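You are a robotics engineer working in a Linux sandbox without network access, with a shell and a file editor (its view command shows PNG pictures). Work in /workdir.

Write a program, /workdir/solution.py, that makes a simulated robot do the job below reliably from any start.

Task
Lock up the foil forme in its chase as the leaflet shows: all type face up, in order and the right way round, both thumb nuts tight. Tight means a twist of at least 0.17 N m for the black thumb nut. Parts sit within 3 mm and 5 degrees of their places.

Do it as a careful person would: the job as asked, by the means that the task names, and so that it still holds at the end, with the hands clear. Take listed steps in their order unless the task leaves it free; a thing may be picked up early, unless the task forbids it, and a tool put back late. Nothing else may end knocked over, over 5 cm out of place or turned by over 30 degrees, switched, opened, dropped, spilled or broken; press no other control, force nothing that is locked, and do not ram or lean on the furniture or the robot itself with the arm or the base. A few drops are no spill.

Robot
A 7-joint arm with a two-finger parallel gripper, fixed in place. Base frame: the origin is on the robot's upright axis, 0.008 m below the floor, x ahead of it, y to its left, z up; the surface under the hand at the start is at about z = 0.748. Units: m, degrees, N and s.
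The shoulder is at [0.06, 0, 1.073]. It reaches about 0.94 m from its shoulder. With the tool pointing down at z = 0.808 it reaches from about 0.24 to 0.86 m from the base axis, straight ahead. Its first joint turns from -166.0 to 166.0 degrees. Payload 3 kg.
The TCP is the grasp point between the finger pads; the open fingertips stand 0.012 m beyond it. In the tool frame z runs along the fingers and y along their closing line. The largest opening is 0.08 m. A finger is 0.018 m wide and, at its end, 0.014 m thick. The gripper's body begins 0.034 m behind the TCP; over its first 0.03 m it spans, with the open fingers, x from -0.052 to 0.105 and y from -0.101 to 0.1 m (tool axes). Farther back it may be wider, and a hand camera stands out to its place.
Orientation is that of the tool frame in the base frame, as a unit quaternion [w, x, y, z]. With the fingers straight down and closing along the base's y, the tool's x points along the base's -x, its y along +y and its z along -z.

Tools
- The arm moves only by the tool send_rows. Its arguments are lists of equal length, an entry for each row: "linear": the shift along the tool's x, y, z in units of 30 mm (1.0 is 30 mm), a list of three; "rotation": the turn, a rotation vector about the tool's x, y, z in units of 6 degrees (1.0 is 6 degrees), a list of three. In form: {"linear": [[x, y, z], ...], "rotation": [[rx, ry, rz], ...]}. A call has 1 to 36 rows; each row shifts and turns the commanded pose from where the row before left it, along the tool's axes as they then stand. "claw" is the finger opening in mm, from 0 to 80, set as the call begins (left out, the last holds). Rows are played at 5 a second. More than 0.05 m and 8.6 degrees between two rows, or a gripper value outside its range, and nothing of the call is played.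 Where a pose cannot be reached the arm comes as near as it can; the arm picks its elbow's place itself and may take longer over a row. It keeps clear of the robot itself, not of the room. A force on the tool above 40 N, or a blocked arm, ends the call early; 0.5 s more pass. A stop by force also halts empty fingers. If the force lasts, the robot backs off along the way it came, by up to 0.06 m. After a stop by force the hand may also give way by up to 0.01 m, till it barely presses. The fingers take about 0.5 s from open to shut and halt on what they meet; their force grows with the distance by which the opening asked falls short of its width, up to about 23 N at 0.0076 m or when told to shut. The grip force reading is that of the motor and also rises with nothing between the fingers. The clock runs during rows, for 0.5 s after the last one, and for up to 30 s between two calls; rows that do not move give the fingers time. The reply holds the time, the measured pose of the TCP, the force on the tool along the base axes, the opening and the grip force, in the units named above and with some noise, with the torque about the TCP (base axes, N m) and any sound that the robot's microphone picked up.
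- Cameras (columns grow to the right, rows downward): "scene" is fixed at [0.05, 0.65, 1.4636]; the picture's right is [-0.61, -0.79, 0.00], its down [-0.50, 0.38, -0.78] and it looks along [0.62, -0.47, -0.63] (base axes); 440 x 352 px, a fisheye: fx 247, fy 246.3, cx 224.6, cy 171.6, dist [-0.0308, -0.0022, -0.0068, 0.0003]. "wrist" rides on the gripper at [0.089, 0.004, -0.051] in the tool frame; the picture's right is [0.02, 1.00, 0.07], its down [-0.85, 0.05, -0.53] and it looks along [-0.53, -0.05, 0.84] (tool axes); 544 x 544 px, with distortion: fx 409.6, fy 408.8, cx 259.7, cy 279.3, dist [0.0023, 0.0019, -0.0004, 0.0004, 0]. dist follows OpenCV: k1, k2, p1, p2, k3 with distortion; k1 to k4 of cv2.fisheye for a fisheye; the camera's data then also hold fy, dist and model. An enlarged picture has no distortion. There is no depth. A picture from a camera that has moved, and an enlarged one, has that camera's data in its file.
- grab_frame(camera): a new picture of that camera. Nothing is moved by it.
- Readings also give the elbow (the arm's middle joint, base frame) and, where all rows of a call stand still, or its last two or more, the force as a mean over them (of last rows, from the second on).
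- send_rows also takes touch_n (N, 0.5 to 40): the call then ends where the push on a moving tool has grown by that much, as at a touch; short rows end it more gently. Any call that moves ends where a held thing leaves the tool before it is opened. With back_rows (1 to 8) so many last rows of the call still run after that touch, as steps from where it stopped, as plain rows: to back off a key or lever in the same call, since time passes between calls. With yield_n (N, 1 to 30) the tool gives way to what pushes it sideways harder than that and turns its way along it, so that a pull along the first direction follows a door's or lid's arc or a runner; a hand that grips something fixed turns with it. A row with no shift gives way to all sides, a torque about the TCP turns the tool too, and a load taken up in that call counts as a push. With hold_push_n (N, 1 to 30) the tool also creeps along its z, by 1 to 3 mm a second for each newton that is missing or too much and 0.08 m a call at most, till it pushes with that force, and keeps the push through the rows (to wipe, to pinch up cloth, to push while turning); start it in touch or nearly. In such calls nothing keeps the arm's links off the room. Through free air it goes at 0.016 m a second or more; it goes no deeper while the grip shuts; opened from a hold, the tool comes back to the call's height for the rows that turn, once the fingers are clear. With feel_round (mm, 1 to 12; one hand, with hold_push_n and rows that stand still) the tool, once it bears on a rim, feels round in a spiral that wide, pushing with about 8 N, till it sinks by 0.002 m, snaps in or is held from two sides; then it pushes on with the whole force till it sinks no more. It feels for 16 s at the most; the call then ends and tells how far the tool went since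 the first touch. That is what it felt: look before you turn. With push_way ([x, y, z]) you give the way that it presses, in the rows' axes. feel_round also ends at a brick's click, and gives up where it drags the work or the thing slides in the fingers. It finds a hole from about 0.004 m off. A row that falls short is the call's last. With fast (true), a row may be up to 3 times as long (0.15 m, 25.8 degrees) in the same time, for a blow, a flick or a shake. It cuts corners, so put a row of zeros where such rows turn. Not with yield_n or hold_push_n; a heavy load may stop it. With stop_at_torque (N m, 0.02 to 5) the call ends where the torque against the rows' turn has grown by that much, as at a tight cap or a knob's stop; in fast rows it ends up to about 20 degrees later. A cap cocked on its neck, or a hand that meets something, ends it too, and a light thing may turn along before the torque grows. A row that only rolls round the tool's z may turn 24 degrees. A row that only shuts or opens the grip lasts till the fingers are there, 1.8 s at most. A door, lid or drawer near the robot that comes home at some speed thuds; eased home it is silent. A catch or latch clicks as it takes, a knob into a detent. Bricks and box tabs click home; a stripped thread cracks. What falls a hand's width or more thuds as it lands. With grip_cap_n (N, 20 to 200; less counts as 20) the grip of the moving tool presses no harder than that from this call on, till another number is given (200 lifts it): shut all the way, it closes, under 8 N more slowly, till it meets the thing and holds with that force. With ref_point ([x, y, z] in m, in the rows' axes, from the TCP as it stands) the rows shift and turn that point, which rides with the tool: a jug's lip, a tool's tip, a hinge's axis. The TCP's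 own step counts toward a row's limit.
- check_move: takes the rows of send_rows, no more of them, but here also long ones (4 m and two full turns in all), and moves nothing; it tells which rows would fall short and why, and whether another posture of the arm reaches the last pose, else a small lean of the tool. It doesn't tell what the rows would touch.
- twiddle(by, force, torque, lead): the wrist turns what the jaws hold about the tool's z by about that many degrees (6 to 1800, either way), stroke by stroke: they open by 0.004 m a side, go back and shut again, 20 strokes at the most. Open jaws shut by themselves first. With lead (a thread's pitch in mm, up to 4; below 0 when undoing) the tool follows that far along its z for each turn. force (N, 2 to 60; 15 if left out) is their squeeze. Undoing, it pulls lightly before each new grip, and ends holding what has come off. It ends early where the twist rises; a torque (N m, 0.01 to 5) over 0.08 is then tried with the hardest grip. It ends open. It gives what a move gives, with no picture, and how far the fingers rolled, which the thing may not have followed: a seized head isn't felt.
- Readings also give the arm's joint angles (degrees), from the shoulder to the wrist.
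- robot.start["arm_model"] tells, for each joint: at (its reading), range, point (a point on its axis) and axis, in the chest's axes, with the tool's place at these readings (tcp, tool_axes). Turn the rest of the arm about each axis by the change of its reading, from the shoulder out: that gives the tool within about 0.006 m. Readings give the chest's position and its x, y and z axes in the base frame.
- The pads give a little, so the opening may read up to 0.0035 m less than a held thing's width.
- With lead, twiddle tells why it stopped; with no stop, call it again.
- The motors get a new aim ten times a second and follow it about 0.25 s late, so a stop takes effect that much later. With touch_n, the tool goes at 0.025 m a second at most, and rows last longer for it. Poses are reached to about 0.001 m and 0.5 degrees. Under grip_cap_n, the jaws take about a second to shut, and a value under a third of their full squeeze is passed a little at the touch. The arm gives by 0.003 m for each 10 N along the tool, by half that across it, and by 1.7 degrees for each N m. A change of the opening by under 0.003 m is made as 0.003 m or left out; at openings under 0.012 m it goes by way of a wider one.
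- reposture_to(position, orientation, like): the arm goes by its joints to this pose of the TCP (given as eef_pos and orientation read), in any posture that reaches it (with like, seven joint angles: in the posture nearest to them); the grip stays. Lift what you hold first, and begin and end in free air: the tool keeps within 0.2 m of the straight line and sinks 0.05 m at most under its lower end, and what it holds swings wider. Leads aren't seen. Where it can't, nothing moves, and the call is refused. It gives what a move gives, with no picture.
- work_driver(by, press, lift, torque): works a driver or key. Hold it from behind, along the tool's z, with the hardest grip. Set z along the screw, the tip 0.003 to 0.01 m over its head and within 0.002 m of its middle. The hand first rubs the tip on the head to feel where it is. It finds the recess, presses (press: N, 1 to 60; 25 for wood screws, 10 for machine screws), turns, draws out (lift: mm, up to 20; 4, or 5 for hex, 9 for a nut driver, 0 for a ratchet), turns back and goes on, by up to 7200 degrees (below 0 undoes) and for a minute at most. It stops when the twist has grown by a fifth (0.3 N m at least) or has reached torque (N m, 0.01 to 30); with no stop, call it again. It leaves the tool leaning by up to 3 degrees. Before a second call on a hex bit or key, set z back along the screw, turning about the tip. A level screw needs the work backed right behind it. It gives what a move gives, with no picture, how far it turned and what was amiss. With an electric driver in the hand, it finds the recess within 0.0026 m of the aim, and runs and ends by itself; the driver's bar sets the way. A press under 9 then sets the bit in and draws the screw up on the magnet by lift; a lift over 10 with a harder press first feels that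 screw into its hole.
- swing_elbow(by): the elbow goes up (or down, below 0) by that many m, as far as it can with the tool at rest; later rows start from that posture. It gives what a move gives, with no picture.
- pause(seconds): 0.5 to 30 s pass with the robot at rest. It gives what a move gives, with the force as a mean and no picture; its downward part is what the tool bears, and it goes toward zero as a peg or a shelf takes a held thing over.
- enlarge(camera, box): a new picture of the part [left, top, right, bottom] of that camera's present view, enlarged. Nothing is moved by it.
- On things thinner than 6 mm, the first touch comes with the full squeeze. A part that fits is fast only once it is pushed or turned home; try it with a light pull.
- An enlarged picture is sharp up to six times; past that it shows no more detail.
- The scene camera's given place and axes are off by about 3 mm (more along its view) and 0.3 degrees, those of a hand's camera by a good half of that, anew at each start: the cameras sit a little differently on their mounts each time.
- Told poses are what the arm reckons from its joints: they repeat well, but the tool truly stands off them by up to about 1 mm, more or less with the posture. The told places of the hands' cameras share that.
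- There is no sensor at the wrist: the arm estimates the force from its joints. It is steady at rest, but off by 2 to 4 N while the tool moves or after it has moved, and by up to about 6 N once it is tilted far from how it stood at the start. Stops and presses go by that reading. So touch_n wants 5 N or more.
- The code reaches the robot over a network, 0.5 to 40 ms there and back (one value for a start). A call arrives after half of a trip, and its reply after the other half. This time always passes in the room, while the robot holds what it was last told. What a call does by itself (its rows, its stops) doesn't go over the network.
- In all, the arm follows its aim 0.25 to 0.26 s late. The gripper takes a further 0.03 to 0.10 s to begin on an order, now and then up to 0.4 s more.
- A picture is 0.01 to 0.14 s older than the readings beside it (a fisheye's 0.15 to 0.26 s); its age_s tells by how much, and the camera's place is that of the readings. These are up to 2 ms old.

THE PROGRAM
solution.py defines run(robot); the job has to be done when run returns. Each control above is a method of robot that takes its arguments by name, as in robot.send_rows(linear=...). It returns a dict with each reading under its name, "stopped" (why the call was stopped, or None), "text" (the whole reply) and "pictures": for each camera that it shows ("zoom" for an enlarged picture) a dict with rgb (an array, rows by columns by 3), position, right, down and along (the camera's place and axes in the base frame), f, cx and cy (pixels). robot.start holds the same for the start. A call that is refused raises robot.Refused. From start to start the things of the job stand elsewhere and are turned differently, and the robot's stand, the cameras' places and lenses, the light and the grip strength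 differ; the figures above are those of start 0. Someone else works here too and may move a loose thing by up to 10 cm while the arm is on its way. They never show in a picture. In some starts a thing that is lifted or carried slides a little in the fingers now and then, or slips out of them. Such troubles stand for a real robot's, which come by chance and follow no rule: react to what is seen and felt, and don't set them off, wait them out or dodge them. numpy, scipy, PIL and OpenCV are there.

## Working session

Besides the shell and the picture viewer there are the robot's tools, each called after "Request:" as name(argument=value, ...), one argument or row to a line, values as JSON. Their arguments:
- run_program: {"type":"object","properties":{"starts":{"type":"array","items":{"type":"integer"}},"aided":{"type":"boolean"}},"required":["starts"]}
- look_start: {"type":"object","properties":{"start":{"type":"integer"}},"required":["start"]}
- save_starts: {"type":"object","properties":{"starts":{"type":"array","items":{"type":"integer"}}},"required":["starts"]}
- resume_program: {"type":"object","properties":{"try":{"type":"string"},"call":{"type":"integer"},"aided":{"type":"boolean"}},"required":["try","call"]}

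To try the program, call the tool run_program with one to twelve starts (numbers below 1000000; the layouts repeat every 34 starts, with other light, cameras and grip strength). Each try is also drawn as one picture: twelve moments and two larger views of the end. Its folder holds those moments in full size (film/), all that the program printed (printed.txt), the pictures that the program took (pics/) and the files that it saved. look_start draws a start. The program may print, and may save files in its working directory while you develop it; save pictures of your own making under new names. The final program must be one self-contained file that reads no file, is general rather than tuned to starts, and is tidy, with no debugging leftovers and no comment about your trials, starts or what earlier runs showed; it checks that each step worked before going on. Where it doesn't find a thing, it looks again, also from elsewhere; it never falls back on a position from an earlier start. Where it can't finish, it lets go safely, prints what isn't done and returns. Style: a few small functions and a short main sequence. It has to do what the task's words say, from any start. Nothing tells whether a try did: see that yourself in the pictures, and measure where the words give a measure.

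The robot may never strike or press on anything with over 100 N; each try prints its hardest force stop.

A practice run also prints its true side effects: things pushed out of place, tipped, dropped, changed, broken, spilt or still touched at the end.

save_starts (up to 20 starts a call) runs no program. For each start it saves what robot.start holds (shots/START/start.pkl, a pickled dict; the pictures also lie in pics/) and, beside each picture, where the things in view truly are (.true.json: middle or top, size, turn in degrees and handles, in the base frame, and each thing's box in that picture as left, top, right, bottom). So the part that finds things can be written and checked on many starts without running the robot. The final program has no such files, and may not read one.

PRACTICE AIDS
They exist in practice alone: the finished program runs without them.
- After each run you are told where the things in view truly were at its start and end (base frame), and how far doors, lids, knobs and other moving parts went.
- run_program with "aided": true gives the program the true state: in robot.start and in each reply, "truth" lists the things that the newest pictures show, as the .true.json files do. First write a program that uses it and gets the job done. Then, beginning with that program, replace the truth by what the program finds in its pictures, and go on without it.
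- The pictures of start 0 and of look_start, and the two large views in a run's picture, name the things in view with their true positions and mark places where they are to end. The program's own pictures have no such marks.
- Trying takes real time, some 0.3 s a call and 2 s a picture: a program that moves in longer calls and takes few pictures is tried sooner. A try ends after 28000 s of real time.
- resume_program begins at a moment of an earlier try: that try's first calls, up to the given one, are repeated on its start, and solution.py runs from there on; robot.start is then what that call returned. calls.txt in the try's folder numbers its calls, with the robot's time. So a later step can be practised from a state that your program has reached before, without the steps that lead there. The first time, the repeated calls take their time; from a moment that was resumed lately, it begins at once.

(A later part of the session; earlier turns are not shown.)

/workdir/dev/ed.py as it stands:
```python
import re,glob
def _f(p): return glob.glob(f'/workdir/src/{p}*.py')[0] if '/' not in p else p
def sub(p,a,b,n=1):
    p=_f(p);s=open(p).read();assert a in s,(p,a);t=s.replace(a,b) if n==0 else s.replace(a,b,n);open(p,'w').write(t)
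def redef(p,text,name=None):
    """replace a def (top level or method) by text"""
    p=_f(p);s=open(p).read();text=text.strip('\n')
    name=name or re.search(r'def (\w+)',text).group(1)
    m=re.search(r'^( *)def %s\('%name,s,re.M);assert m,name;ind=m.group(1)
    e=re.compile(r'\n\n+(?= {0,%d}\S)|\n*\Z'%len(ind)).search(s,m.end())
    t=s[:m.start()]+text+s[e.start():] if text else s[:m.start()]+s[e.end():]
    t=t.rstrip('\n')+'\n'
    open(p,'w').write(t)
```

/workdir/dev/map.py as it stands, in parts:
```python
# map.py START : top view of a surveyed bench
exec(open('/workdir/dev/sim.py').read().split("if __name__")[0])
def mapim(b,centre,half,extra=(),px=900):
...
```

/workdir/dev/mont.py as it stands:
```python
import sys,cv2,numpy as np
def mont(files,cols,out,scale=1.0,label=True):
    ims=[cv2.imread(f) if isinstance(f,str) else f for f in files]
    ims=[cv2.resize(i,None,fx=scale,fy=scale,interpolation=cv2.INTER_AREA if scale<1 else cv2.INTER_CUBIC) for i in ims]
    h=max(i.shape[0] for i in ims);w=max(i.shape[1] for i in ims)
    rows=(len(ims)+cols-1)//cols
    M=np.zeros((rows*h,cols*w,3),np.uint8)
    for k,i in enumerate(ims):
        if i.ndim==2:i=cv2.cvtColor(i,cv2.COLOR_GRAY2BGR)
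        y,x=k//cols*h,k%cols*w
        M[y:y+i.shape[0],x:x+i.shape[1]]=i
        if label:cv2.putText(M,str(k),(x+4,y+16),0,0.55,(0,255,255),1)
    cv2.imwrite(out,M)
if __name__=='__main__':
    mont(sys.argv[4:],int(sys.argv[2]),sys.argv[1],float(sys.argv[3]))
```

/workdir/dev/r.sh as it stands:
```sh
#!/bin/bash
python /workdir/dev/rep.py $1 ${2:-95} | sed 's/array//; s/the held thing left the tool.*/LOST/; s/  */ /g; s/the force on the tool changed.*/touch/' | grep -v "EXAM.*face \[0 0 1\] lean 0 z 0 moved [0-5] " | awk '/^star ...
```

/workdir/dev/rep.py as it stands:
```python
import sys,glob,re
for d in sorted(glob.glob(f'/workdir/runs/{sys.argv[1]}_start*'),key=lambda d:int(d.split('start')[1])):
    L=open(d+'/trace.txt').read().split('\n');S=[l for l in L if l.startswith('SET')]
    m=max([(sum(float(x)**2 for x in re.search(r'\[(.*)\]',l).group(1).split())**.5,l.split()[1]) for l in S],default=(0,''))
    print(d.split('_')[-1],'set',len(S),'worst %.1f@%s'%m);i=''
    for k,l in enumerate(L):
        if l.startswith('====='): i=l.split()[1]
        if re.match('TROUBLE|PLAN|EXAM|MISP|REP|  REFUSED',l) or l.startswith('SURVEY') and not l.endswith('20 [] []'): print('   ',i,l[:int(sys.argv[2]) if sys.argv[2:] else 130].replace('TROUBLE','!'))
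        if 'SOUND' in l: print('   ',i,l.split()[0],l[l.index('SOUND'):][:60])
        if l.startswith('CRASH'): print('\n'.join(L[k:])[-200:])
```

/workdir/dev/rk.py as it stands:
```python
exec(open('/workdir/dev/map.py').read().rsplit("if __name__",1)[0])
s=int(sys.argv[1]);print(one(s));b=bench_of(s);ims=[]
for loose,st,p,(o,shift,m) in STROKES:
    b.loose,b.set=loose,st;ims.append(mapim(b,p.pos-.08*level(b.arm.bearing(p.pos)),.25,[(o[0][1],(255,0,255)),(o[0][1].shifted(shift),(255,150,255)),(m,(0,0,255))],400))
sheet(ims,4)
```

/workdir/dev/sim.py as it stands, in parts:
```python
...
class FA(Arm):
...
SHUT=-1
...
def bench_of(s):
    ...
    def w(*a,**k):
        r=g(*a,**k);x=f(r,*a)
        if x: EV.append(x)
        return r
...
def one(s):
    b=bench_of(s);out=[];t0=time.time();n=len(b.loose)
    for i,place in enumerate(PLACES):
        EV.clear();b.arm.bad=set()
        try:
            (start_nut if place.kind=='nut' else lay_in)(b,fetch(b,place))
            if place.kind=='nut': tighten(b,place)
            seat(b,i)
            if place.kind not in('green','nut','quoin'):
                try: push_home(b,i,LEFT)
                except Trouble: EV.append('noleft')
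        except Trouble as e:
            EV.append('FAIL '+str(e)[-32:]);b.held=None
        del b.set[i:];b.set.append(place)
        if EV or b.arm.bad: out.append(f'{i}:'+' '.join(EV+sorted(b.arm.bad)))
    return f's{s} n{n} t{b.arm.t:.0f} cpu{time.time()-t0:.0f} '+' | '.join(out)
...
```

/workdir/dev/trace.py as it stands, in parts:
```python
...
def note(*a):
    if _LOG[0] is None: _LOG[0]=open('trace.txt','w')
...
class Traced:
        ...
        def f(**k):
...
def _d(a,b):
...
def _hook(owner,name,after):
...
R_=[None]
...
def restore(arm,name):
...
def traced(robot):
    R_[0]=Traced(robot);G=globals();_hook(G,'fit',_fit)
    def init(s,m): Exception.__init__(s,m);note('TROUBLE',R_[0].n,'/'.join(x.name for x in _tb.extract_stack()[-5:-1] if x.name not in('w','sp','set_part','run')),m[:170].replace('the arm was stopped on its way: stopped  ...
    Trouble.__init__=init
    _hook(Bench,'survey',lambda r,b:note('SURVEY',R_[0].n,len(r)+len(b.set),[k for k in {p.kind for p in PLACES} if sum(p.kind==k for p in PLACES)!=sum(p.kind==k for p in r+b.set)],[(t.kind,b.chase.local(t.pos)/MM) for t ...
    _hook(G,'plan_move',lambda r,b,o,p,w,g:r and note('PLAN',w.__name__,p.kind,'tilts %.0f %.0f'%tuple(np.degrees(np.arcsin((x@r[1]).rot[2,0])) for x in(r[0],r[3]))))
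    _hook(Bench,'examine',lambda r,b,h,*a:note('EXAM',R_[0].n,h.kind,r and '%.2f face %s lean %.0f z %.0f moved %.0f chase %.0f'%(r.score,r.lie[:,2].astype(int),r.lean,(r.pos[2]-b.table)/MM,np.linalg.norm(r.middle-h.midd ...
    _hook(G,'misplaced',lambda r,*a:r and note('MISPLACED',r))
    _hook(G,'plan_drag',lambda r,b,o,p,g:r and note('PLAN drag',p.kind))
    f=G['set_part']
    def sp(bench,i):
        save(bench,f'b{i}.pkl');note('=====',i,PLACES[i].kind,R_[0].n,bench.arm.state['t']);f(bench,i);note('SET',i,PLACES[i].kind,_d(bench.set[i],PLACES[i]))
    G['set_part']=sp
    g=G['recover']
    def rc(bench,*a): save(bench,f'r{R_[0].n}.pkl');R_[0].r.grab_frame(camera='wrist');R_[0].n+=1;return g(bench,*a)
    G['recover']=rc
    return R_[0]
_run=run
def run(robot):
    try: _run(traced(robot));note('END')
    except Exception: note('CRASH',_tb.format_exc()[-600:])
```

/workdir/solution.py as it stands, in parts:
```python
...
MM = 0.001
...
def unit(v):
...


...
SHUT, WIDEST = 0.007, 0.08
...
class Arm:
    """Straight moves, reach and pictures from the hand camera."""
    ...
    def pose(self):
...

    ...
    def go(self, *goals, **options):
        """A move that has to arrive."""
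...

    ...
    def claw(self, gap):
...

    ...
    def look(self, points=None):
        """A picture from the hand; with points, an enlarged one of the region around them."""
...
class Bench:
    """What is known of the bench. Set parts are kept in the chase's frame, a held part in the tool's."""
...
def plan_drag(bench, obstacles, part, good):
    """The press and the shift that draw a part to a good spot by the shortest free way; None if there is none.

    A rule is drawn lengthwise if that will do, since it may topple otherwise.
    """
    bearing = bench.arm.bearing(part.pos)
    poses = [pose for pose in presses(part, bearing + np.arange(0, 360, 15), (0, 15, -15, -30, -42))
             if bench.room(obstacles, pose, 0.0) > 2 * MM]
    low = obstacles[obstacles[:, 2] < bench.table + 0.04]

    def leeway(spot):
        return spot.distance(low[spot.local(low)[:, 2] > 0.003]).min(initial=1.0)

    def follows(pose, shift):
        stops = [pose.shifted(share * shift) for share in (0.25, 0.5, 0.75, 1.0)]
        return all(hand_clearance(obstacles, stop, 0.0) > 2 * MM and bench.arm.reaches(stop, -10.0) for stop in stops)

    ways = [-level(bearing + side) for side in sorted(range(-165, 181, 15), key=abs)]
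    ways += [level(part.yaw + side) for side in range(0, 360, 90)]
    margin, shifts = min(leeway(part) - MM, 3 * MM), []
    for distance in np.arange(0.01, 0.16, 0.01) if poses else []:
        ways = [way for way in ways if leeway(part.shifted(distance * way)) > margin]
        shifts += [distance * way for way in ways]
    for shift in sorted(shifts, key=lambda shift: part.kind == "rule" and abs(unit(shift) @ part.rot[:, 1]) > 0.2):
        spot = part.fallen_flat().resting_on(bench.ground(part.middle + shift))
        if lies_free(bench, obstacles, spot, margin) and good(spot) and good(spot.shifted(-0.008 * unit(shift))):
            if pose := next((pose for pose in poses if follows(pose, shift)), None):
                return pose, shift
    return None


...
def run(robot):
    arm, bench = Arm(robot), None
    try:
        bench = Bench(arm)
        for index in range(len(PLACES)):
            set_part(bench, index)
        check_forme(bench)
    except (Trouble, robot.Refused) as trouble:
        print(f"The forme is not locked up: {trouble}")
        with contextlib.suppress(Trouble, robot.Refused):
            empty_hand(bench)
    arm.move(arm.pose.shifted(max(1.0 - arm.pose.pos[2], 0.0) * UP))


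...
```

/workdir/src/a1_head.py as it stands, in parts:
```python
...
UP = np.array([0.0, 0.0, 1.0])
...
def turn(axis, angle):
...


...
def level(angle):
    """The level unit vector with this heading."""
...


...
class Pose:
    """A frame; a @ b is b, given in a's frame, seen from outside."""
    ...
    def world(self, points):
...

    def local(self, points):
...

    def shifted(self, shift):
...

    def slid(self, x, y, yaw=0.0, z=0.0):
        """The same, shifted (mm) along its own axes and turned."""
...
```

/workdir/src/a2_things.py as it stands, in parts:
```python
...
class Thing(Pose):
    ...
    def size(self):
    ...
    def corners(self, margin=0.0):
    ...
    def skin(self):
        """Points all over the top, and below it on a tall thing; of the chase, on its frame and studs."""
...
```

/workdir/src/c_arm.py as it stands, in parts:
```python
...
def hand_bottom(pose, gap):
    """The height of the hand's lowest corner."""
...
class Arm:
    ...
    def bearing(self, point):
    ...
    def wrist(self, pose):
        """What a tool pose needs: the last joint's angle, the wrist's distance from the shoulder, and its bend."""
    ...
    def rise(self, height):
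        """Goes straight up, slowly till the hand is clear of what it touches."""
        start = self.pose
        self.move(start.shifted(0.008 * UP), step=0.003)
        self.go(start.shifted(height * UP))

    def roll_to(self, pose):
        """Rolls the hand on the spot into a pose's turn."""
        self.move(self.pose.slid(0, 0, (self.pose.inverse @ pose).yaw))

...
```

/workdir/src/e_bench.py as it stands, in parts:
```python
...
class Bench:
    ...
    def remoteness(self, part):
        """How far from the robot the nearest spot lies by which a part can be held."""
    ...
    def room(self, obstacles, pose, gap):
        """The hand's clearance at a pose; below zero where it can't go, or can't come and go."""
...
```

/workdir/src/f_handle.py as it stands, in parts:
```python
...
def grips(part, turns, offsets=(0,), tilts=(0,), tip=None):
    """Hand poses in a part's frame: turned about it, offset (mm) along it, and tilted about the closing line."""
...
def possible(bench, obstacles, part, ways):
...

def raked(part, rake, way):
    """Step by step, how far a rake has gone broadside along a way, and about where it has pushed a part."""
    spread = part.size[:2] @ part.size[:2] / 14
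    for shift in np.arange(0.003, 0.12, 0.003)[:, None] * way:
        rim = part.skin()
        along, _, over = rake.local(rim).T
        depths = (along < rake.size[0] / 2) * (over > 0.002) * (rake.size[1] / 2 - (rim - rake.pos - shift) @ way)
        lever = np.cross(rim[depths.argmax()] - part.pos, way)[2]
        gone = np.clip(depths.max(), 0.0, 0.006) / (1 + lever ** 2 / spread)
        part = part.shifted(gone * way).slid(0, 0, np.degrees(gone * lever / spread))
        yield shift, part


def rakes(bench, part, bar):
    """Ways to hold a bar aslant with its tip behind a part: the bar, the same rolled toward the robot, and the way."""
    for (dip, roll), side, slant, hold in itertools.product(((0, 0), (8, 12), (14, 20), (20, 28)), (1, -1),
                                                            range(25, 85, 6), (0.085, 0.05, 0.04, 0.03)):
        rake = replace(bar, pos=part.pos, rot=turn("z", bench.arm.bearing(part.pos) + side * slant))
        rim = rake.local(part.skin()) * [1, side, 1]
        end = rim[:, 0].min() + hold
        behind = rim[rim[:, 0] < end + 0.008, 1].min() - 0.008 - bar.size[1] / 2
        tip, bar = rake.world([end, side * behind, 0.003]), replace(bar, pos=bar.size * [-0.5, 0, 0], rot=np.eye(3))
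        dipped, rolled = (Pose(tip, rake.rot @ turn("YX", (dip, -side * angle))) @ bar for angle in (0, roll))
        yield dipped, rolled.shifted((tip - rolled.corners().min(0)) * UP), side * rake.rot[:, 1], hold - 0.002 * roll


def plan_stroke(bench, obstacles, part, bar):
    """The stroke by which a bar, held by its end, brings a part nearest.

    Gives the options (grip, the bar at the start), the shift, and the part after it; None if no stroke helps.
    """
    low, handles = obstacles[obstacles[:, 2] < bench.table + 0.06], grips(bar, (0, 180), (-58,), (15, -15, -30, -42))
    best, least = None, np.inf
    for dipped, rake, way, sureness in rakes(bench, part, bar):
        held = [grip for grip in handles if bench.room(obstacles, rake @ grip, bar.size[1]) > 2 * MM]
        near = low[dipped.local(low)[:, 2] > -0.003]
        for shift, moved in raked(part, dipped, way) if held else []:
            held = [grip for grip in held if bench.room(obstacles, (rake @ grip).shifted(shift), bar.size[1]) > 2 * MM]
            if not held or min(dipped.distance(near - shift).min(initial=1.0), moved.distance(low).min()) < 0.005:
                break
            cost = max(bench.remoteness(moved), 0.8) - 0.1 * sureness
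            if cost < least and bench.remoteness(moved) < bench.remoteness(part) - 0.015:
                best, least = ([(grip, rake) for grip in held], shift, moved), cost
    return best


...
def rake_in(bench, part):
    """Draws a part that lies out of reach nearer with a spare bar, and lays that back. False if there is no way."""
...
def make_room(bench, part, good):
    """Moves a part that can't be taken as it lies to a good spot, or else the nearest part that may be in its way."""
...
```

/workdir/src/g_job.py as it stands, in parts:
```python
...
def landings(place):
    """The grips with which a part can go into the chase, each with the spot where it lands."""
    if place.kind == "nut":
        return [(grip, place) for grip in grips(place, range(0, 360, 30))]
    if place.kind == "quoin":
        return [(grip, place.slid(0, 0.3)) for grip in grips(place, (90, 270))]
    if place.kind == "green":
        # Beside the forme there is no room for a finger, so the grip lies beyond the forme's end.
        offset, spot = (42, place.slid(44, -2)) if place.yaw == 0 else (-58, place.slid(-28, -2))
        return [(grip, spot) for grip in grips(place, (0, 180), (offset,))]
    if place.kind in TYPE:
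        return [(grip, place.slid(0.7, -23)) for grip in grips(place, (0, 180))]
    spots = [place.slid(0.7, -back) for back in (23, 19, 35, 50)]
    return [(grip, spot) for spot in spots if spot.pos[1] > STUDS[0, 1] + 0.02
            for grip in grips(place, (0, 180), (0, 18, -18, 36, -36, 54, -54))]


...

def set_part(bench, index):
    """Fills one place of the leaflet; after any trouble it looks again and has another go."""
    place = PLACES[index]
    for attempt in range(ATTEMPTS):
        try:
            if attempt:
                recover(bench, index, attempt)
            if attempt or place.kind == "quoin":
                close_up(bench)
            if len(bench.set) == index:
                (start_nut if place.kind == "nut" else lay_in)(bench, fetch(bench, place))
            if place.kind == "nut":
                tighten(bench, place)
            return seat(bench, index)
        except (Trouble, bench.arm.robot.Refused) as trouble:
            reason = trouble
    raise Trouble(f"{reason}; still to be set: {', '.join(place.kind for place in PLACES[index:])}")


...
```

View /tmp/m.png

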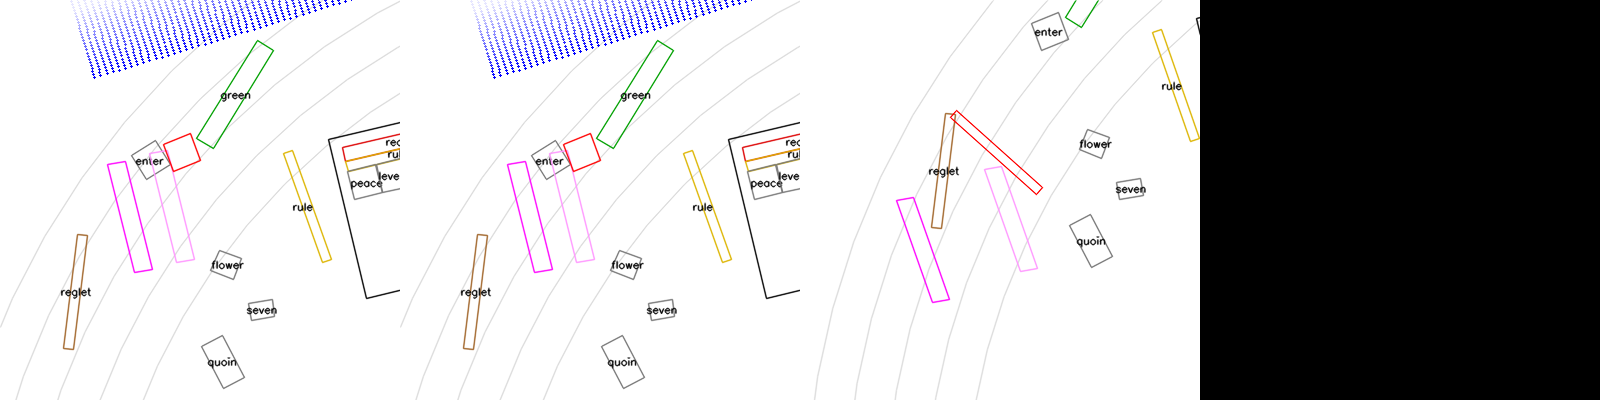

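```bash
cd /workdir && cat > /tmp/a.py <<'EOF'
exec(open('/workdir/dev/map.py').read().rsplit("if __name__",1)[0])
b=bench_of(4)
b.loose=[t for t in b.loose if t.kind not in('rule','peace','level','red')]
part=[t for t in b.loose if t.kind=='enter'][0];bar=min([t for t in b.loose if t.kind=='green'],key=b.remoteness)
def scan(part,bar,hold=.03):
    obstacles=b.obstacles(without=part)
    handles = grips(bar, (0, 180), (-60,), (20, -15, -30, -42))
    for dip,roll in ((0,0),(8,12),(14,20),(14,30),(20,28),(20,40),(28,40),(28,50)):
      for side in(1,-1):
        o=[]
        for slant in range(25,80,6):
            rake = replace(bar, pos=part.pos, rot=turn("z", b.arm.bearing(part.pos) + side * slant))
            rim = rake.local(part.skin()) * [1, side, 1]
            end = rim[:, 0].min() + hold
            behind = rim[rim[:, 0] < end + 0.008, 1].min() - 0.006 - bar.size[1] / 2
            tip, bar = rake.world([end, side * behind, 0.003]), replace(bar, pos=bar.size * [-0.5, 0, 0], rot=np.eye(3))
            dipped, rolled = (Pose(tip, rake.rot @ turn("YX", (dip, -side * angle))) @ bar for angle in (0, roll))
            rolled=rolled.shifted((tip - rolled.corners().min(0)) * UP)
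            g=min(handles,key=lambda g:b.arm.wrist(rolled@g)[1]);p=rolled@g;w=b.arm.wrist(p)
            o.append('%d:%d%s%s%s'%(slant,w[1]*1000,'r' if abs(w[0]+45)>156-50*abs(p.rot[:,2]@level(b.arm.bearing(p.pos)+90)) else '','b' if hand_bottom(p,.024)<b.table+.001 else '','*' if any(b.room(obstacles,rolled@g,.024)>.002 for g in handles) else ''))
        print(dip,roll,side,*o)
scan(part,bar)
print('green');b.loose.remove(part);scan(max([t for t in b.loose if t.kind=='green'],key=b.remoteness),bar)
EOF
python /tmp/a.py
```

```text
0 0 1 25:693r 31:709r 37:727r 43:748r 49:770r 55:793r 61:817r 67:841r 73:864r 79:885
0 0 -1 25:694* 31:709* 37:727 43:748 49:771 55:795 61:820 67:846 73:870 79:889
8 12 1 25:687r 31:700r 37:715r 43:731r 49:749r 55:768r 61:788r 67:807 73:826 79:842
8 12 -1 25:689* 31:701* 37:715* 43:731 49:750 55:770 61:791 67:812 73:831 79:846
14 20 1 25:687r 31:698r 37:710r 43:725r 49:740r 55:756 61:773 67:789 73:804 79:819
14 20 -1 25:689* 31:699* 37:711* 43:724 49:740 55:757 61:776 67:794 73:809 79:822
14 30 1 25:679r* 31:689r 37:700r 43:712r 49:726 55:740 61:755 67:768 73:781 79:795
14 30 -1 25:682* 31:690* 37:700 43:712 49:726 55:742 61:758 67:773 73:786 79:799
20 28 1 25:690r 31:698r 37:709r 43:720r 49:733 55:747 61:761 67:774 73:786 79:798
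20 28 -1 25:692* 31:699* 37:709* 43:720 49:733 55:748 61:764 67:778 73:791 79:802
20 40 1 25:680r* 31:687r* 37:696r 43:707* 49:718 55:731 61:743 67:754 73:765 79:777
20 40 -1 25:682* 31:688* 37:697* 43:707* 49:719 55:732 61:745 67:758 73:770 79:781
28 40 1 25:695r 31:700r 37:707r 43:716r 49:725 55:736 61:747 67:756 73:766 79:776
28 40 -1 25:697* 31:701* 37:707* 43:716 49:726 55:737 61:750 67:760 73:771 79:780
28 50 1 25:685r 31:690r 37:697r 43:706r 49:715* 55:725 61:735 67:744 73:754 79:765
28 50 -1 25:688* 31:691* 37:697* 43:706* 49:715* 55:727 61:738 67:749 73:759 79:769
green
0 0 1 25:701r 31:717r 37:735r 43:755r 49:778r 55:801r 61:826r 67:850r 73:871 79:888
0 0 -1 25:671* 31:687* 37:705* 43:726 49:747 55:770 61:794 67:817 73:836 79:855
8 12 1 25:694r 31:706r 37:720r 43:737r 49:755r 55:774r 61:795r 67:814 73:830 79:844
8 12 -1 25:663* 31:676* 37:690* 43:706* 49:724 55:743 61:763 67:780 73:795 79:810
14 20 1 25:693r 31:703r 37:715r 43:729r 49:744r 55:760 61:778 67:793 73:807 79:819
14 20 -1 25:662* 31:672* 37:684* 43:698* 49:713* 55:729 61:746 67:760 73:772 79:785
14 30 1 25:685r* 31:693r 37:703r 43:715 49:729 55:744 61:758 67:772 73:784 79:795
14 30 -1 25:653* 31:662* 37:673* 43:685* 49:698* 55:712* 61:726 67:738 73:749 79:762
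20 28 1 25:695r 31:702r 37:712r 43:723r 49:736 55:750 61:764 67:777 73:788 79:797
20 28 -1 25:663* 31:671* 37:681* 43:692* 49:705* 55:718 61:732 67:743 73:753 79:764
20 40 1 25:685r 31:691r 37:699r 43:709* 49:720 55:733 61:744 67:756 73:766 79:776
20 40 -1 25:653* 31:660* 37:669* 43:679* 49:690* 55:702* 61:712* 67:723 73:732 79:743
28 40 1 25:698r 31:703r 37:709r 43:717 49:727 55:737 61:748 67:758 73:766 79:774
28 40 -1 25:666* 31:671* 37:678* 43:686* 49:695* 55:706* 61:715* 67:724 73:731 79:741
28 50 1 25:689r 31:693r 37:699r 43:707* 49:716 55:727 61:736 67:746 73:755 79:764
28 50 -1 25:656* 31:661* 37:668* 43:676* 49:685* 55:695* 61:704* 67:713* 73:721 79:731
```

```bash
cd /workdir && python - <<'EOF'
import sys;sys.path.insert(0,'dev')
from ed import *
redef('f_','''def raked(part, rake, way):
    """Step by step, how far a rake has gone along a way, and about where its side has pushed a part."""
    spread, front = part.size[:2] @ part.size[:2] / 14, rake.rot[:, 1] * np.sign(rake.rot[:, 1] @ way)
    for shift in np.arange(0.003, 0.15, 0.003)[:, None] * way:
        rim = part.skin()
        along, _, over = rake.local(rim - shift).T
        depths = (along < rake.size[0] / 2) * (over > 0.002) * (rake.size[1] / 2 - (rim - rake.pos - shift) @ front)
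        lever = np.cross(rim[depths.argmax()] - part.pos, way)[2]
        gone = np.clip(depths.max(), 0.0, 0.006) / (1 + lever ** 2 / spread)
        part = part.shifted(gone * way).slid(0, 0, np.degrees(gone * lever / spread))
        yield shift, part''')
redef('f_','''def rakes(bench, part, bar):
    """Ways to hold a bar aslant with its tip behind a part, dipped and rolled so that the arm reaches farther.

    Gives the bar as if it were not rolled, the bar itself, the way to draw it, and how sure a hold that is.
    """
    bar = replace(bar, pos=bar.size * [-0.5, 0.0, 0.0], rot=np.eye(3))
    for (dip, roll), side, slant, hold in itertools.product(((0, 0), (14, 20), (20, 40)), (1, -1),
                                                            range(25, 85, 6), (0.085, 0.05, 0.04, 0.032)):
        frame = Pose(part.pos, turn("z", bench.arm.bearing(part.pos) + side * slant))
        rim = frame.local(part.skin()) * [1, side, 1]
        end = rim[:, 0].min() + hold
        tip = frame.world([end, side * (rim[rim[:, 0] < end + 0.008, 1].min() - 0.007 - bar.size[1] / 2), 0.003])
        dipped, rake = (Pose(tip, frame.rot @ turn("YX", (dip, -side * angle))) @ bar for angle in (0, roll))
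        for skew in (0, 15):
            yield (dipped, rake.shifted((tip - rake.corners().min(0)) * UP), level(frame.yaw + side * (90 + skew)),
                   hold - 0.001 * (roll + skew))''')
sub('f_','(-58,), (15, -15, -30, -42))','(-60,), (15, -15, -30, -42))')
sub('g_','''def set_part(bench, index):''','''def gather(bench):
    """While there is still a bar to rake with, brings in whatever can't be lifted where it lies."""
    def liftable(part, spot):
        return possible(bench, bench.obstacles(without=part), spot, lifts)

    for _ in range(8):
        if not any(make_room(bench, part, functools.partial(liftable, part))
                   for part in bench.loose if not liftable(part, part)):
            return


def set_part(bench, index):''')
sub('g_','''            if len(bench.set) == index:
''','''            if place.kind == "green":
                gather(bench)
            if len(bench.set) == index:
''')
sub('/workdir/dev/sim.py',"        try:\n            (start_nut","        try:\n            if place.kind=='green': gather(b)\n            (start_nut")
EOF
time python dev/rk.py 4
```

```text
s4 n20 t1832 cpu23 1:lift(rule t10>0 202mm) | 2:lift(peace t30>30 116mm) | 3:lift(level t30>30 167mm) | 4:lift(rule t18>15 96mm) RAKE(enter by green t30 lean44 63mm 0.945>0.904) lift(green t0>0 68mm) RAKE(enter by green t30 lean44 63mm 0.945>0.904) lift(flower t0>0 113mm) RAKE(enter by green t15 lean44 135mm 0.904>0.799) lift(enter t15>15 76mm) | 6:RAKE(reglet by green t30 lean44 135mm 0.919>0.822) lift(reglet t15>15 248mm) | 11:lift(two t0>0 9mm) | 14:RAKE(green by green t42 lean24 141mm 0.914>0.827) | 15:lift(green t15>15 136mm)
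real	0m23.213s
user	0m22.902s
sys	0m0.292s
```

View /tmp/m.png

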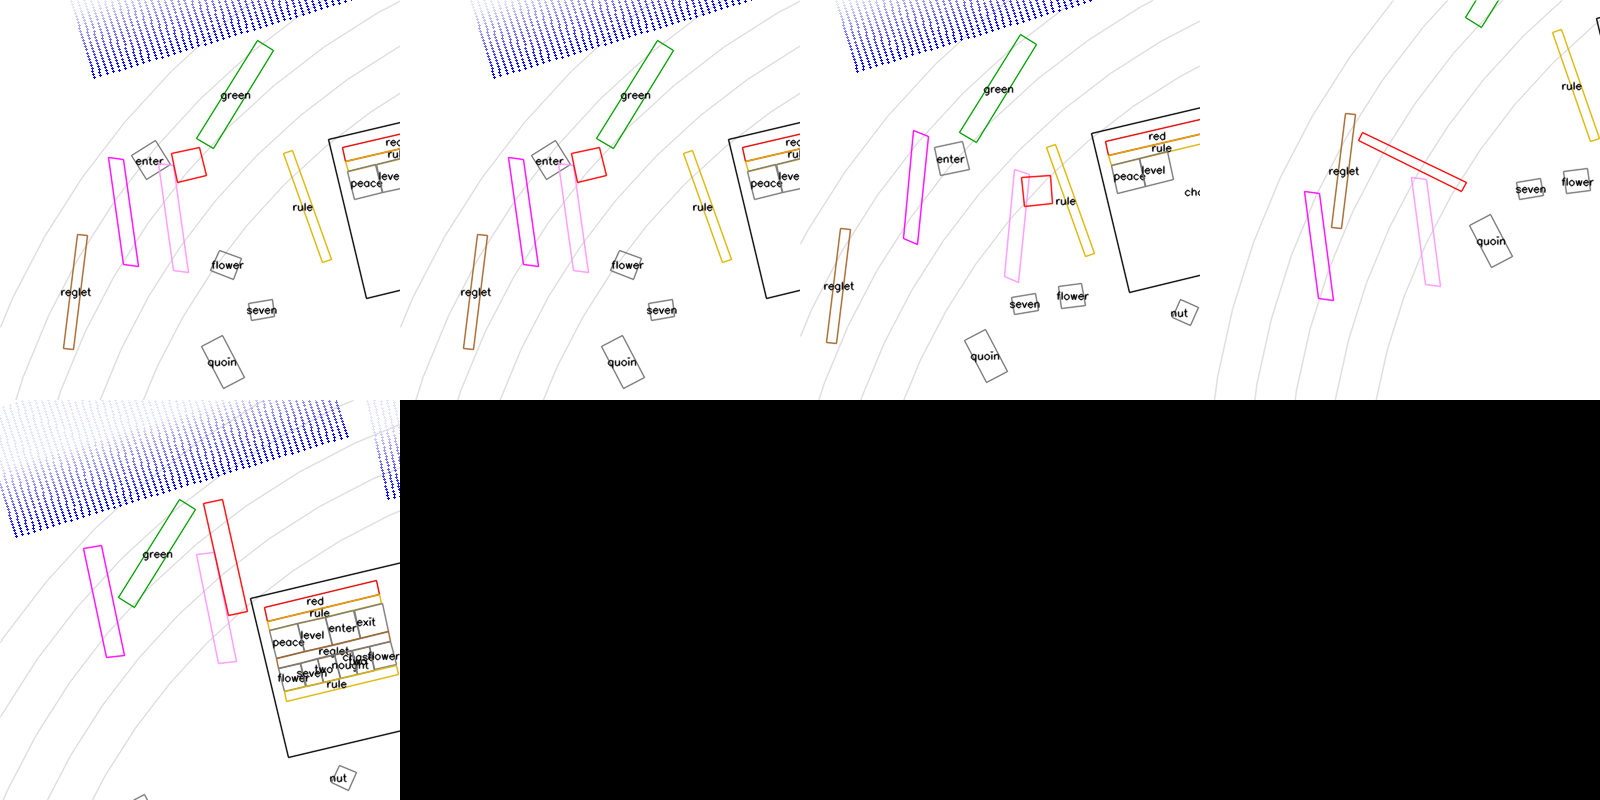

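```bash
cd /workdir && python - <<'EOF'
import sys;sys.path.insert(0,'dev')
from ed import *
sub('f_','''            if not held or min(dipped.distance(near - shift).min(initial=1.0), moved.distance(low).min()) < 0.005:
                break
            cost = max(bench.remoteness(moved), 0.8) - 0.1 * sureness
''','''            leeway = min(dipped.distance(near - shift).min(initial=0.03), moved.distance(low).min())
            if not held or leeway < 0.005:
                break
            cost = max(bench.remoteness(moved), 0.83) - 0.1 * sureness - 0.4 * leeway
''')
sub('f_','''    A rule is drawn lengthwise if that will do, since it may topple otherwise.
''','''    A narrow bar is drawn only lengthwise, since it would tip over otherwise.
''')
sub('f_','''    margin, shifts = min(leeway(part) - MM, 3 * MM), []
    for distance in np.arange(0.01, 0.16, 0.01) if poses else []:
        ways = [way for way in ways if leeway(part.shifted(distance * way)) > margin]
        shifts += [distance * way for way in ways]
    for shift in sorted(shifts, key=lambda shift: part.kind == "rule" and abs(unit(shift) @ part.rot[:, 1]) > 0.2):
''','''    ways = [way for way in ways if part.size[1] > 0.015 or abs(way @ part.rot[:, 1]) * part.size[2] < 0.005]
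    margin, shifts = min(leeway(part) - MM, 3 * MM), []
    for length in np.arange(0.01, 0.16, 0.01) if poses else []:
        ways = [way for way in ways if leeway(part.shifted(length * way)) > margin]
        shifts += [length * way for way in ways]
    for shift in shifts:
''')
sub('g_','''def run(robot):
    arm, bench = Arm(robot), None
    try:
        bench = Bench(arm)
''','''def get_to_know(arm):
    """Finds the chase, the parts and what stands around them; after any trouble it begins anew."""
    for _ in range(2):
        with contextlib.suppress(Trouble):
            return Bench(arm)
        arm.stand_clear()
    return Bench(arm)


def run(robot):
    arm, bench = Arm(robot), None
    try:
        bench = get_to_know(arm)
''')
sub('g_','''    arm.move(arm.pose.shifted(max(1.0 - arm.pose.pos[2], 0.0) * UP))''','''    arm.stand_clear()''')
sub('c_','''    def roll_to(self''','''    def stand_clear(self):
        self.rise(max(self.shoulder[2] - 0.07 - self.pose.pos[2], 0.01))
        if self.gap < SHUT:
            self.claw(WIDEST)

    def roll_to(self''')
sub('c_','''        self.go(start.shifted(height * UP))''','''        self.move(start.shifted(height * UP))''')
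sub('/workdir/dev/trace.py',"    f=G['set_part']","    _hook(G,'plan_stroke',lambda r,b,o,p,bar:r and note('PLAN rake',R_[0].n,p.kind,'by',bar.kind,'lean %.0f %.0fmm %.3f>%.3f'%(r[0][0][1].lean,np.linalg.norm(r[1])/MM,b.remoteness(p),b.remoteness(r[2]))))\n    _hook(Bench,'follow',lambda r,b,p:note('REP follow',R_[0].n,p.kind,_d(b.loose[-1],p),'r %.3f'%b.remoteness(b.loose[-1])))\n    f=G['set_part']")
EOF
cat > dev/x4.py <<'EOF'

def run(robot):
    robot=traced(robot);arm=Arm(robot);f=open('/workdir/dev/x4.txt').read().split()
    b=restore(arm,'/workdir/runs/'+f[0]);mv=arm.move
    def move(*a,**k):
        if k.get('touch_n')==14 and k.get('step')==.004: arm.look();r=mv(*a,**k);arm.look();return r
        return mv(*a,**k)
    arm.move=move
    try:
        for x in f[1:]:
            if x.isdigit(): set_part(b,int(x))
            else: note('REP',x,rake_in(b,max([p for p in b.loose if p.kind==x],key=b.remoteness)))
    except Exception: note('CRASH',_tb.format_exc()[-600:])
EOF
echo "031_start4/r475.pkl 4 reglet green" > dev/x4.txt; cat src/*.py dev/trace.py dev/x4.py > solution.py; python dev/sim.py 4 12 26 23 30
```

```text
s4 n20 t1841 cpu30 1:lift(rule t10>0 202mm) | 2:lift(peace t30>30 116mm) | 3:lift(level t30>30 167mm) | 4:lift(rule t18>15 96mm) RAKE(enter by green t42 lean44 60mm 0.945>0.906) lift(green t0>0 68mm) RAKE(enter by green t42 lean44 60mm 0.945>0.906) lift(flower t0>0 113mm) RAKE(enter by green t30 lean24 138mm 0.906>0.827) lift(enter t15>15 73mm) | 6:RAKE(reglet by green t15 lean44 144mm 0.919>0.829) lift(reglet t15>15 253mm) | 11:lift(two t0>0 9mm) | 14:RAKE(green by green t42 lean24 135mm 0.914>0.831) | 15:lift(green t15>15 136mm)
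s12 n20 t1475 cpu7 6:drag(reglet t30 140mm) | 13:lift(rule t17>0 127mm)
s26 n20 t1483 cpu6 6:drag(reglet t30 60mm)
s23 n20 t1449 cpu7 0:drag(red t30 60mm)
s30 n20 t1517 cpu5 0:drag(red t15 30mm) | 12:lift(flower t0>0 18mm)
```

Request:
resume_program(
  try="031_start4",
  call=475,
  aided=true,
)

```text
start 4: the program ran to its end; ended at 1151 s after 152 calls; force stops 0; side effects: none; picture: runs/033_start4/film.png
truly, at the start (base frame, m): steel chase middle [0.609, 0.376, 0.751], turned -77.0 degrees; red head furniture middle [0.74, 0.164, 0.744], turned 165.0 degrees; beech reglet middle [0.491, 0.828, 0.744], turned 173.0 degrees; green furniture middle [0.738, 0.628, 0.744], turned -32.0 degrees; green furniture middle [0.796, -0.108, 0.744], turned -149.0 degrees; brass rule middle [0.632, 0.626, 0.749], turned -70.0 degrees; brass rule middle [0.756, 0.401, 0.749], turned -62.0 degrees; peace character type middle [0.711, 0.556, 0.749], turned -137.0 degrees; level character type middle [0.464, 0.727, 0.749], turned -167.0 degrees; enter character type middle [0.656, 0.733, 0.749], turned 31.0 degrees; exit character type middle [0.796, 0.049, 0.749], turned -156.0 degrees; flower ornament middle [0.525, 0.64, 0.749], turned -22.0 degrees; figure seven type middle [0.468, 0.594, 0.749], turned 10.0 degrees; figure two type middle [0.593, -0.033, 0.749], turned 41.0 degrees; figure nought type middle [0.62, 0.202, 0.749], turned 106.0 degrees; figure two type middle [0.562, 0.193, 0.749], turned -4.0 degrees
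truly, at the end (base frame, m): steel chase middle [0.609, 0.376, 0.751], turned -77.0 degrees; red head furniture middle [0.679, 0.421, 0.752], turned 103.0 degrees; beech reglet middle [0.513, 0.727, 0.744], turned -154.0 degrees; green furniture middle [0.739, 0.604, 0.744], turned -33.0 degrees; green furniture middle [0.779, -0.042, 0.744], turned -59.0 degrees; brass rule middle [0.597, 0.538, 0.749], turned -160.0 degrees; brass rule middle [0.665, 0.417, 0.757], turned 103.0 degrees; peace character type middle [0.629, 0.464, 0.757], turned -77.0 degrees; level character type middle [0.637, 0.429, 0.757], turned -77.0 degrees; enter character type middle [0.645, 0.394, 0.757], turned -77.0 degrees; exit character type middle [0.796, 0.049, 0.749], turned -156.0 degrees; flower ornament middle [0.551, 0.58, 0.749], turned 8.0 degrees; figure seven type middle [0.468, 0.594, 0.749], turned 10.0 degrees; figure two type middle [0.593, -0.033, 0.749], turned 41.0 degrees; figure nought type middle [0.62, 0.202, 0.749], turned 106.0 degrees; figure two type middle [0.562, 0.193, 0.749], turned -4.0 degrees
```

```bash
cd /workdir; dev/r.sh 033 150 40; grep -n "rake_in" runs/033_start4/trace.txt | grep -v "pick\|let_go\|carry_over" | sed -E "s/ send [^ ]*rake_in/ /; s/  +/ /g" | cut -c1-170; python dev/mont.py /tmp/m.png 4 0.7 $(for n in $(grep "grab_frame.*rake_in/look" runs/033_start4/trace.txt | awk '{print $1}'); do ls runs/033_start4/pics/$(printf %03d $n)_*.png 2>/dev/null || ls runs/033_start4/pics/$(printf %03d $((n+475)))_*.png; done)
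```

```text
start4 set 1 worst 0.9@4
 4 PLAN rake 2 enter by green lean 44 60mm 0.944>0.905
 4 PLAN lifts green tilts -0 -0
 4 PLAN rake 13 enter by green lean 44 60mm 0.944>0.905
 4 REP follow 35 enter [-2.23 14.84 0. ] -10.6 r 0.915
 4 PLAN lifts flower tilts -0 -0
 4 PLAN rake 46 enter by green lean 24 147mm 0.915>0.829
 4 REP follow 67 enter [34.96 -2.7 0. ] 17.3 r 0.859
 4 PLAN lifts enter tilts 30 30
 4 PLAN rake 108 reglet by green lean 44 144mm 0.919>0.829
 4 REP follow 131 reglet [14.62 -3.9 0. ] -36.1 r 0.821
 4 REP reglet True
 4 PLAN rake 131 green by green lean 24 147mm 0.913>0.859
 4 REP follow 152 green [ 48.21 -55.42 0. ] -7.6 r 0.898
 4 REP green True
26: 20 /travel/go 36 [595.4 522.7 917. ] F [ 2.1 0.2 -1. ] T 0.02 w 23.0 g 36 q [ 62 49 -27 72 22 64 92] 
27: 21 /travel/go 15 [694.5 623.4 844.8] F [ 0.9 -0.1 -0.2] T 0.17 w 23.0 g 36 q [ 55 73 -18 51 34 18 91] 
28: 22 /go 11 {'touch_n': 9} [695.1 624.5 806.7] F [-0.9 -0.2 0. ] T -0.15 w 23.0 g 36 q [ 53 80 -16 44 34 18 92] 
29: 23 grab_frame fetch/<genexpr>/make_room/<genexpr>/rake_in/look 
30: 24 18 {'touch_n': 14} [638.4 604.8 805.6] F [ 0.4 -0.1 -0.1] T -0.03 w 23.0 g 36 q [ 57 65 -11 71 42 5 80] 
31: 25 grab_frame fetch/<genexpr>/make_room/<genexpr>/rake_in/look 
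32: 26 4 [643.8 605.8 806. ] F [-0.1 -0.3 -0.1] T 0.05 w 23.0 g 36 q [ 57 66 -11 70 42 6 80] 
33: 27 /put_down/travel/go 36 [744.9 12.6 919. ] F [1.3 1.1 0. ] T 0.13 w 23.0 g 36 q [ 7 33 -7 94 5 53 -121] 
34: 28 /put_down/travel/go 16 [745.7 10.8 791.3] F [-0.9 1.5 -1.5] T 0.32 w 23.0 g 36 q [ 36 51 -34 103 -37 24 -72] 
35: 29 /put_down/touch 9 {'touch_n': 9} [747.8 8.9 763.7] F [ 0.7 0. -1.7] T 0.41 w 23.0 g 36 q [ 35 55 -34 100 -38 22 -70] 
36: 30 /put_down/touch 14 {'touch_n': 6} [748.6 10. 755.9] F [ 1.6 1.4 -2.1] T 0.10 w 23.0 g 36 q [ 35 56 -34 100 -37 22 -70] STOP row 11: the force on the tool changed b
39: 33 /follow/travel/go 28 [564.9 639.1 970.6] F [ 0.5 -0.9 -0.8] T 0.06 w 27.3 g 0 q [ 58 48 -10 66 9 50 -5] 
40: 34 /follow/claw 4 {'claw': 80.0} [564.8 639.1 970.7] F [ 0.5 -0.7 -0.7] T 0.07 w 80.0 g 0 q [ 58 48 -10 66 9 50 -5] 
41: 35 grab_frame fetch/<genexpr>/make_room/<genexpr>/rake_in/follow/look 
64: 53 /travel/go 32 [502.2 730.1 835.1] F [ 0.3 0. -0.4] T -0.01 w 23.0 g 36 q [ 47 67 19 57 -19 34 -130] 
65: 54 /go 11 {'touch_n': 9} [502.8 730.1 794.2] F [0.9 0.7 2.2] T 0.11 w 23.0 g 36 q [ 48 73 18 53 -20 33 -130] 
66: 55 grab_frame fetch/<genexpr>/make_room/<genexpr>/rake_in/look 
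67: 56 36 {'touch_n': 14} [520.7 592.2 793.7] F [ 0.1 1.6 -0.1] T 0.01 w 23.0 g 36 q [ 33 53 20 93 -20 14 -134] 
68: 57 4 {'touch_n': 14} [521.2 585.4 793.5] F [0.5 0.9 0.2] T 0.01 w 23.0 g 36 q [ 32 52 20 94 -20 13 -134] 
69: 58 grab_frame fetch/<genexpr>/make_room/<genexpr>/rake_in/look 
70: 59 4 [521. 591.3 793.5] F [ 0.6 -0.2 -0.1] T 0.11 w 23.0 g 36 q [ 33 53 20 93 -20 14 -134] 
71: 60 /put_down/travel/go 30 [747.9 9.4 789.6] F [ 0.1 0.4 -2. ] T 0.11 w 23.0 g 36 q [ 31 49 -30 102 -16 23 -94] 
72: 61 /put_down/touch 8 {'touch_n': 9} [748.1 9.5 762.7] F [ 0.4 1.8 -3. ] T 0.26 w 23.0 g 36 q [ 30 53 -29 101 -16 21 -93] 
73: 62 /put_down/touch 14 {'touch_n': 6} [748.3 10.1 756.4] F [-1.1 1.3 -0.2] T 0.15 w 23.0 g 36 q [ 31 54 -30 100 -16 22 -92] STOP row 10: the force on the tool changed 
76: 65 /follow/travel/go 26 [592.1 554.8 984. ] F [1.5 0. 0.5] T 0.15 w 26.9 g 0 q [ 60 42 -20 73 16 59 -9] 
77: 66 /follow/claw 4 {'claw': 80.0} [592.1 554.8 984. ] F [1.5 0.1 0.6] T 0.16 w 80.0 g 0 q [ 60 42 -20 73 16 59 -9] 
78: 67 grab_frame fetch/<genexpr>/make_room/<genexpr>/rake_in/follow/look 
135: 115 /travel/go 36 [346.1 824.7 845.9] F [ 1.8 -0.8 1. ] T 0.15 w 23.0 g 36 q [67 71 3 47 38 39 35] 
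136: 116 /travel/go 1 [346.2 824.7 845.9] F [ 1.6 -0.6 1. ] T 0.13 w 23.0 g 36 q [67 71 3 47 38 38 35] 
137: 117 /go 11 {'touch_n': 9} [347.1 825.6 807. ] F [2.5 1.1 2.2] T 0.30 w 23.0 g 36 q [67 78 4 41 37 37 34] 
138: 118 grab_frame rake_in/look 
139: 119 36 {'touch_n': 14} [392.2 692.6 807.3] F [0.7 1.5 3.6] T 0.05 w 23.0 g 36 q [53 53 12 85 51 26 8] 
140: 120 3 {'touch_n': 14} [392.5 690.6 807. ] F [0.6 2.5 4.7] T 0.16 w 23.0 g 36 q [53 53 12 86 51 26 7] 
141: 121 grab_frame rake_in/look 
142: 122 4 [391.7 695.3 806.7] F [ 2.7 -0.5 2.5] T 0.01 w 23.0 g 36 q [54 53 11 85 50 26 9] 
143: 123 /put_down/travel/go 36 [747.9 11. 788.3] F [ 0.3 1.1 -1.4] T 0.27 w 23.0 g 36 q [ 37 54 -37 97 27 34 50] 
144: 124 /put_down/travel/go 1 [747.9 11.1 788.6] F [ 0.2 1.1 -1.4] T 0.25 w 23.0 g 36 q [ 37 54 -37 97 27 34 50] 
145: 125 /put_down/touch 8 {'touch_n': 9} [748. 9.4 762.8] F [ 0.7 0.1 -1.4] T 0.20 w 23.0 g 36 q [ 35 56 -35 96 28 32 49] 
146: 126 /put_down/touch 14 {'touch_n': 6} [747.8 10.3 755. ] F [1.5 0.4 0.5] T 0.26 w 23.0 g 36 q [ 35 58 -35 96 28 31 51] STOP row 10: the force on the tool changed by 
149: 129 /follow/travel/go 31 [504.1 681.6 974.3] F [ 2.1 -0.8 -0.5] T 0.07 w 26.9 g 0 q [60 55 -7 51 6 67 -3] 
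150: 130 /follow/claw 4 {'claw': 80.0} [504. 681.6 974.2] F [ 2.2 -0.7 -0.5] T 0.09 w 80.0 g 0 q [60 55 -7 51 6 67 -3] 
151: 131 grab_frame rake_in/follow/look 
162: 138 /travel/go 29 [625.8 677.4 832.2] F [ 0.3 -0.5 -0.8] T 0.01 w 23.4 g 36 q [ 43 74 15 46 -34 30 -114] 
163: 139 /go 11 {'touch_n': 9} [625.2 676.8 793.3] F [0.6 0.1 0.5] T 0.03 w 23.4 g 36 q [ 44 81 15 40 -34 30 -115] 
164: 140 grab_frame rake_in/look 
165: 141 36 {'touch_n': 14} [655.2 538.6 792.8] F [ 0.3 -1. -1.6] T 0.11 w 23.0 g 36 q [ 30 60 12 80 -41 10 -111] 
166: 142 4 {'touch_n': 14} [656.2 532.5 792.9] F [ 0.7 0.5 -0.4] T 0.12 w 23.0 g 35 q [ 30 60 12 81 -41 9 -111] 
167: 143 grab_frame rake_in/look 
168: 144 4 [654.8 538.5 792.6] F [ 1.1 -0.6 -1.2] T -0.02 w 23.0 g 36 q [ 30 60 12 80 -41 10 -111] 
169: 145 /put_down/travel/go 27 [747. 8.8 790.1] F [ 0.4 1.1 -2. ] T 0.23 w 23.0 g 36 q [ 34 51 -33 102 -40 24 -70] 
170: 146 /put_down/touch 8 {'touch_n': 9} [748.3 10.4 763.5] F [ 0.9 1.4 -2. ] T 0.24 w 23.0 g 36 q [ 34 54 -32 100 -40 23 -69] 
171: 147 /put_down/touch 14 {'touch_n': 6} [747.8 10. 755.9] F [ 1. 0.9 -2.2] T 0.29 w 23.0 g 36 q [ 33 55 -32 100 -40 23 -69] STOP row 12: the force on the tool changed 
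174: 150 /follow/travel/go 23 [720.1 486.7 973.1] F [1.6 1. 0.6] T 0.09 w 27.3 g 0 q [ 42 59 -12 43 11 70 -4] 
175: 151 /follow/claw 4 {'claw': 80.0} [720. 486.7 973.1] F [1.5 1. 0.6] T 0.09 w 80.0 g 0 q [ 42 59 -12 43 11 70 -4] 
176: 152 grab_frame rake_in/follow/look ls: cannot access 'runs/033_start4/pics/498_*.png': No such file or directory
ls: cannot access 'runs/033_start4/pics/500_*.png': No such file or directory
ls: cannot access 'runs/033_start4/pics/533_*.png': No such file or directory
ls: cannot access 'runs/033_start4/pics/593_*.png': No such file or directory
ls: cannot access 'runs/033_start4/pics/596_*.png': No such file or directory
ls: cannot access 'runs/033_start4/pics/615_*.png': No such file or directory
ls: cannot access 'runs/033_start4/pics/618_*.png': No such file or directory
```

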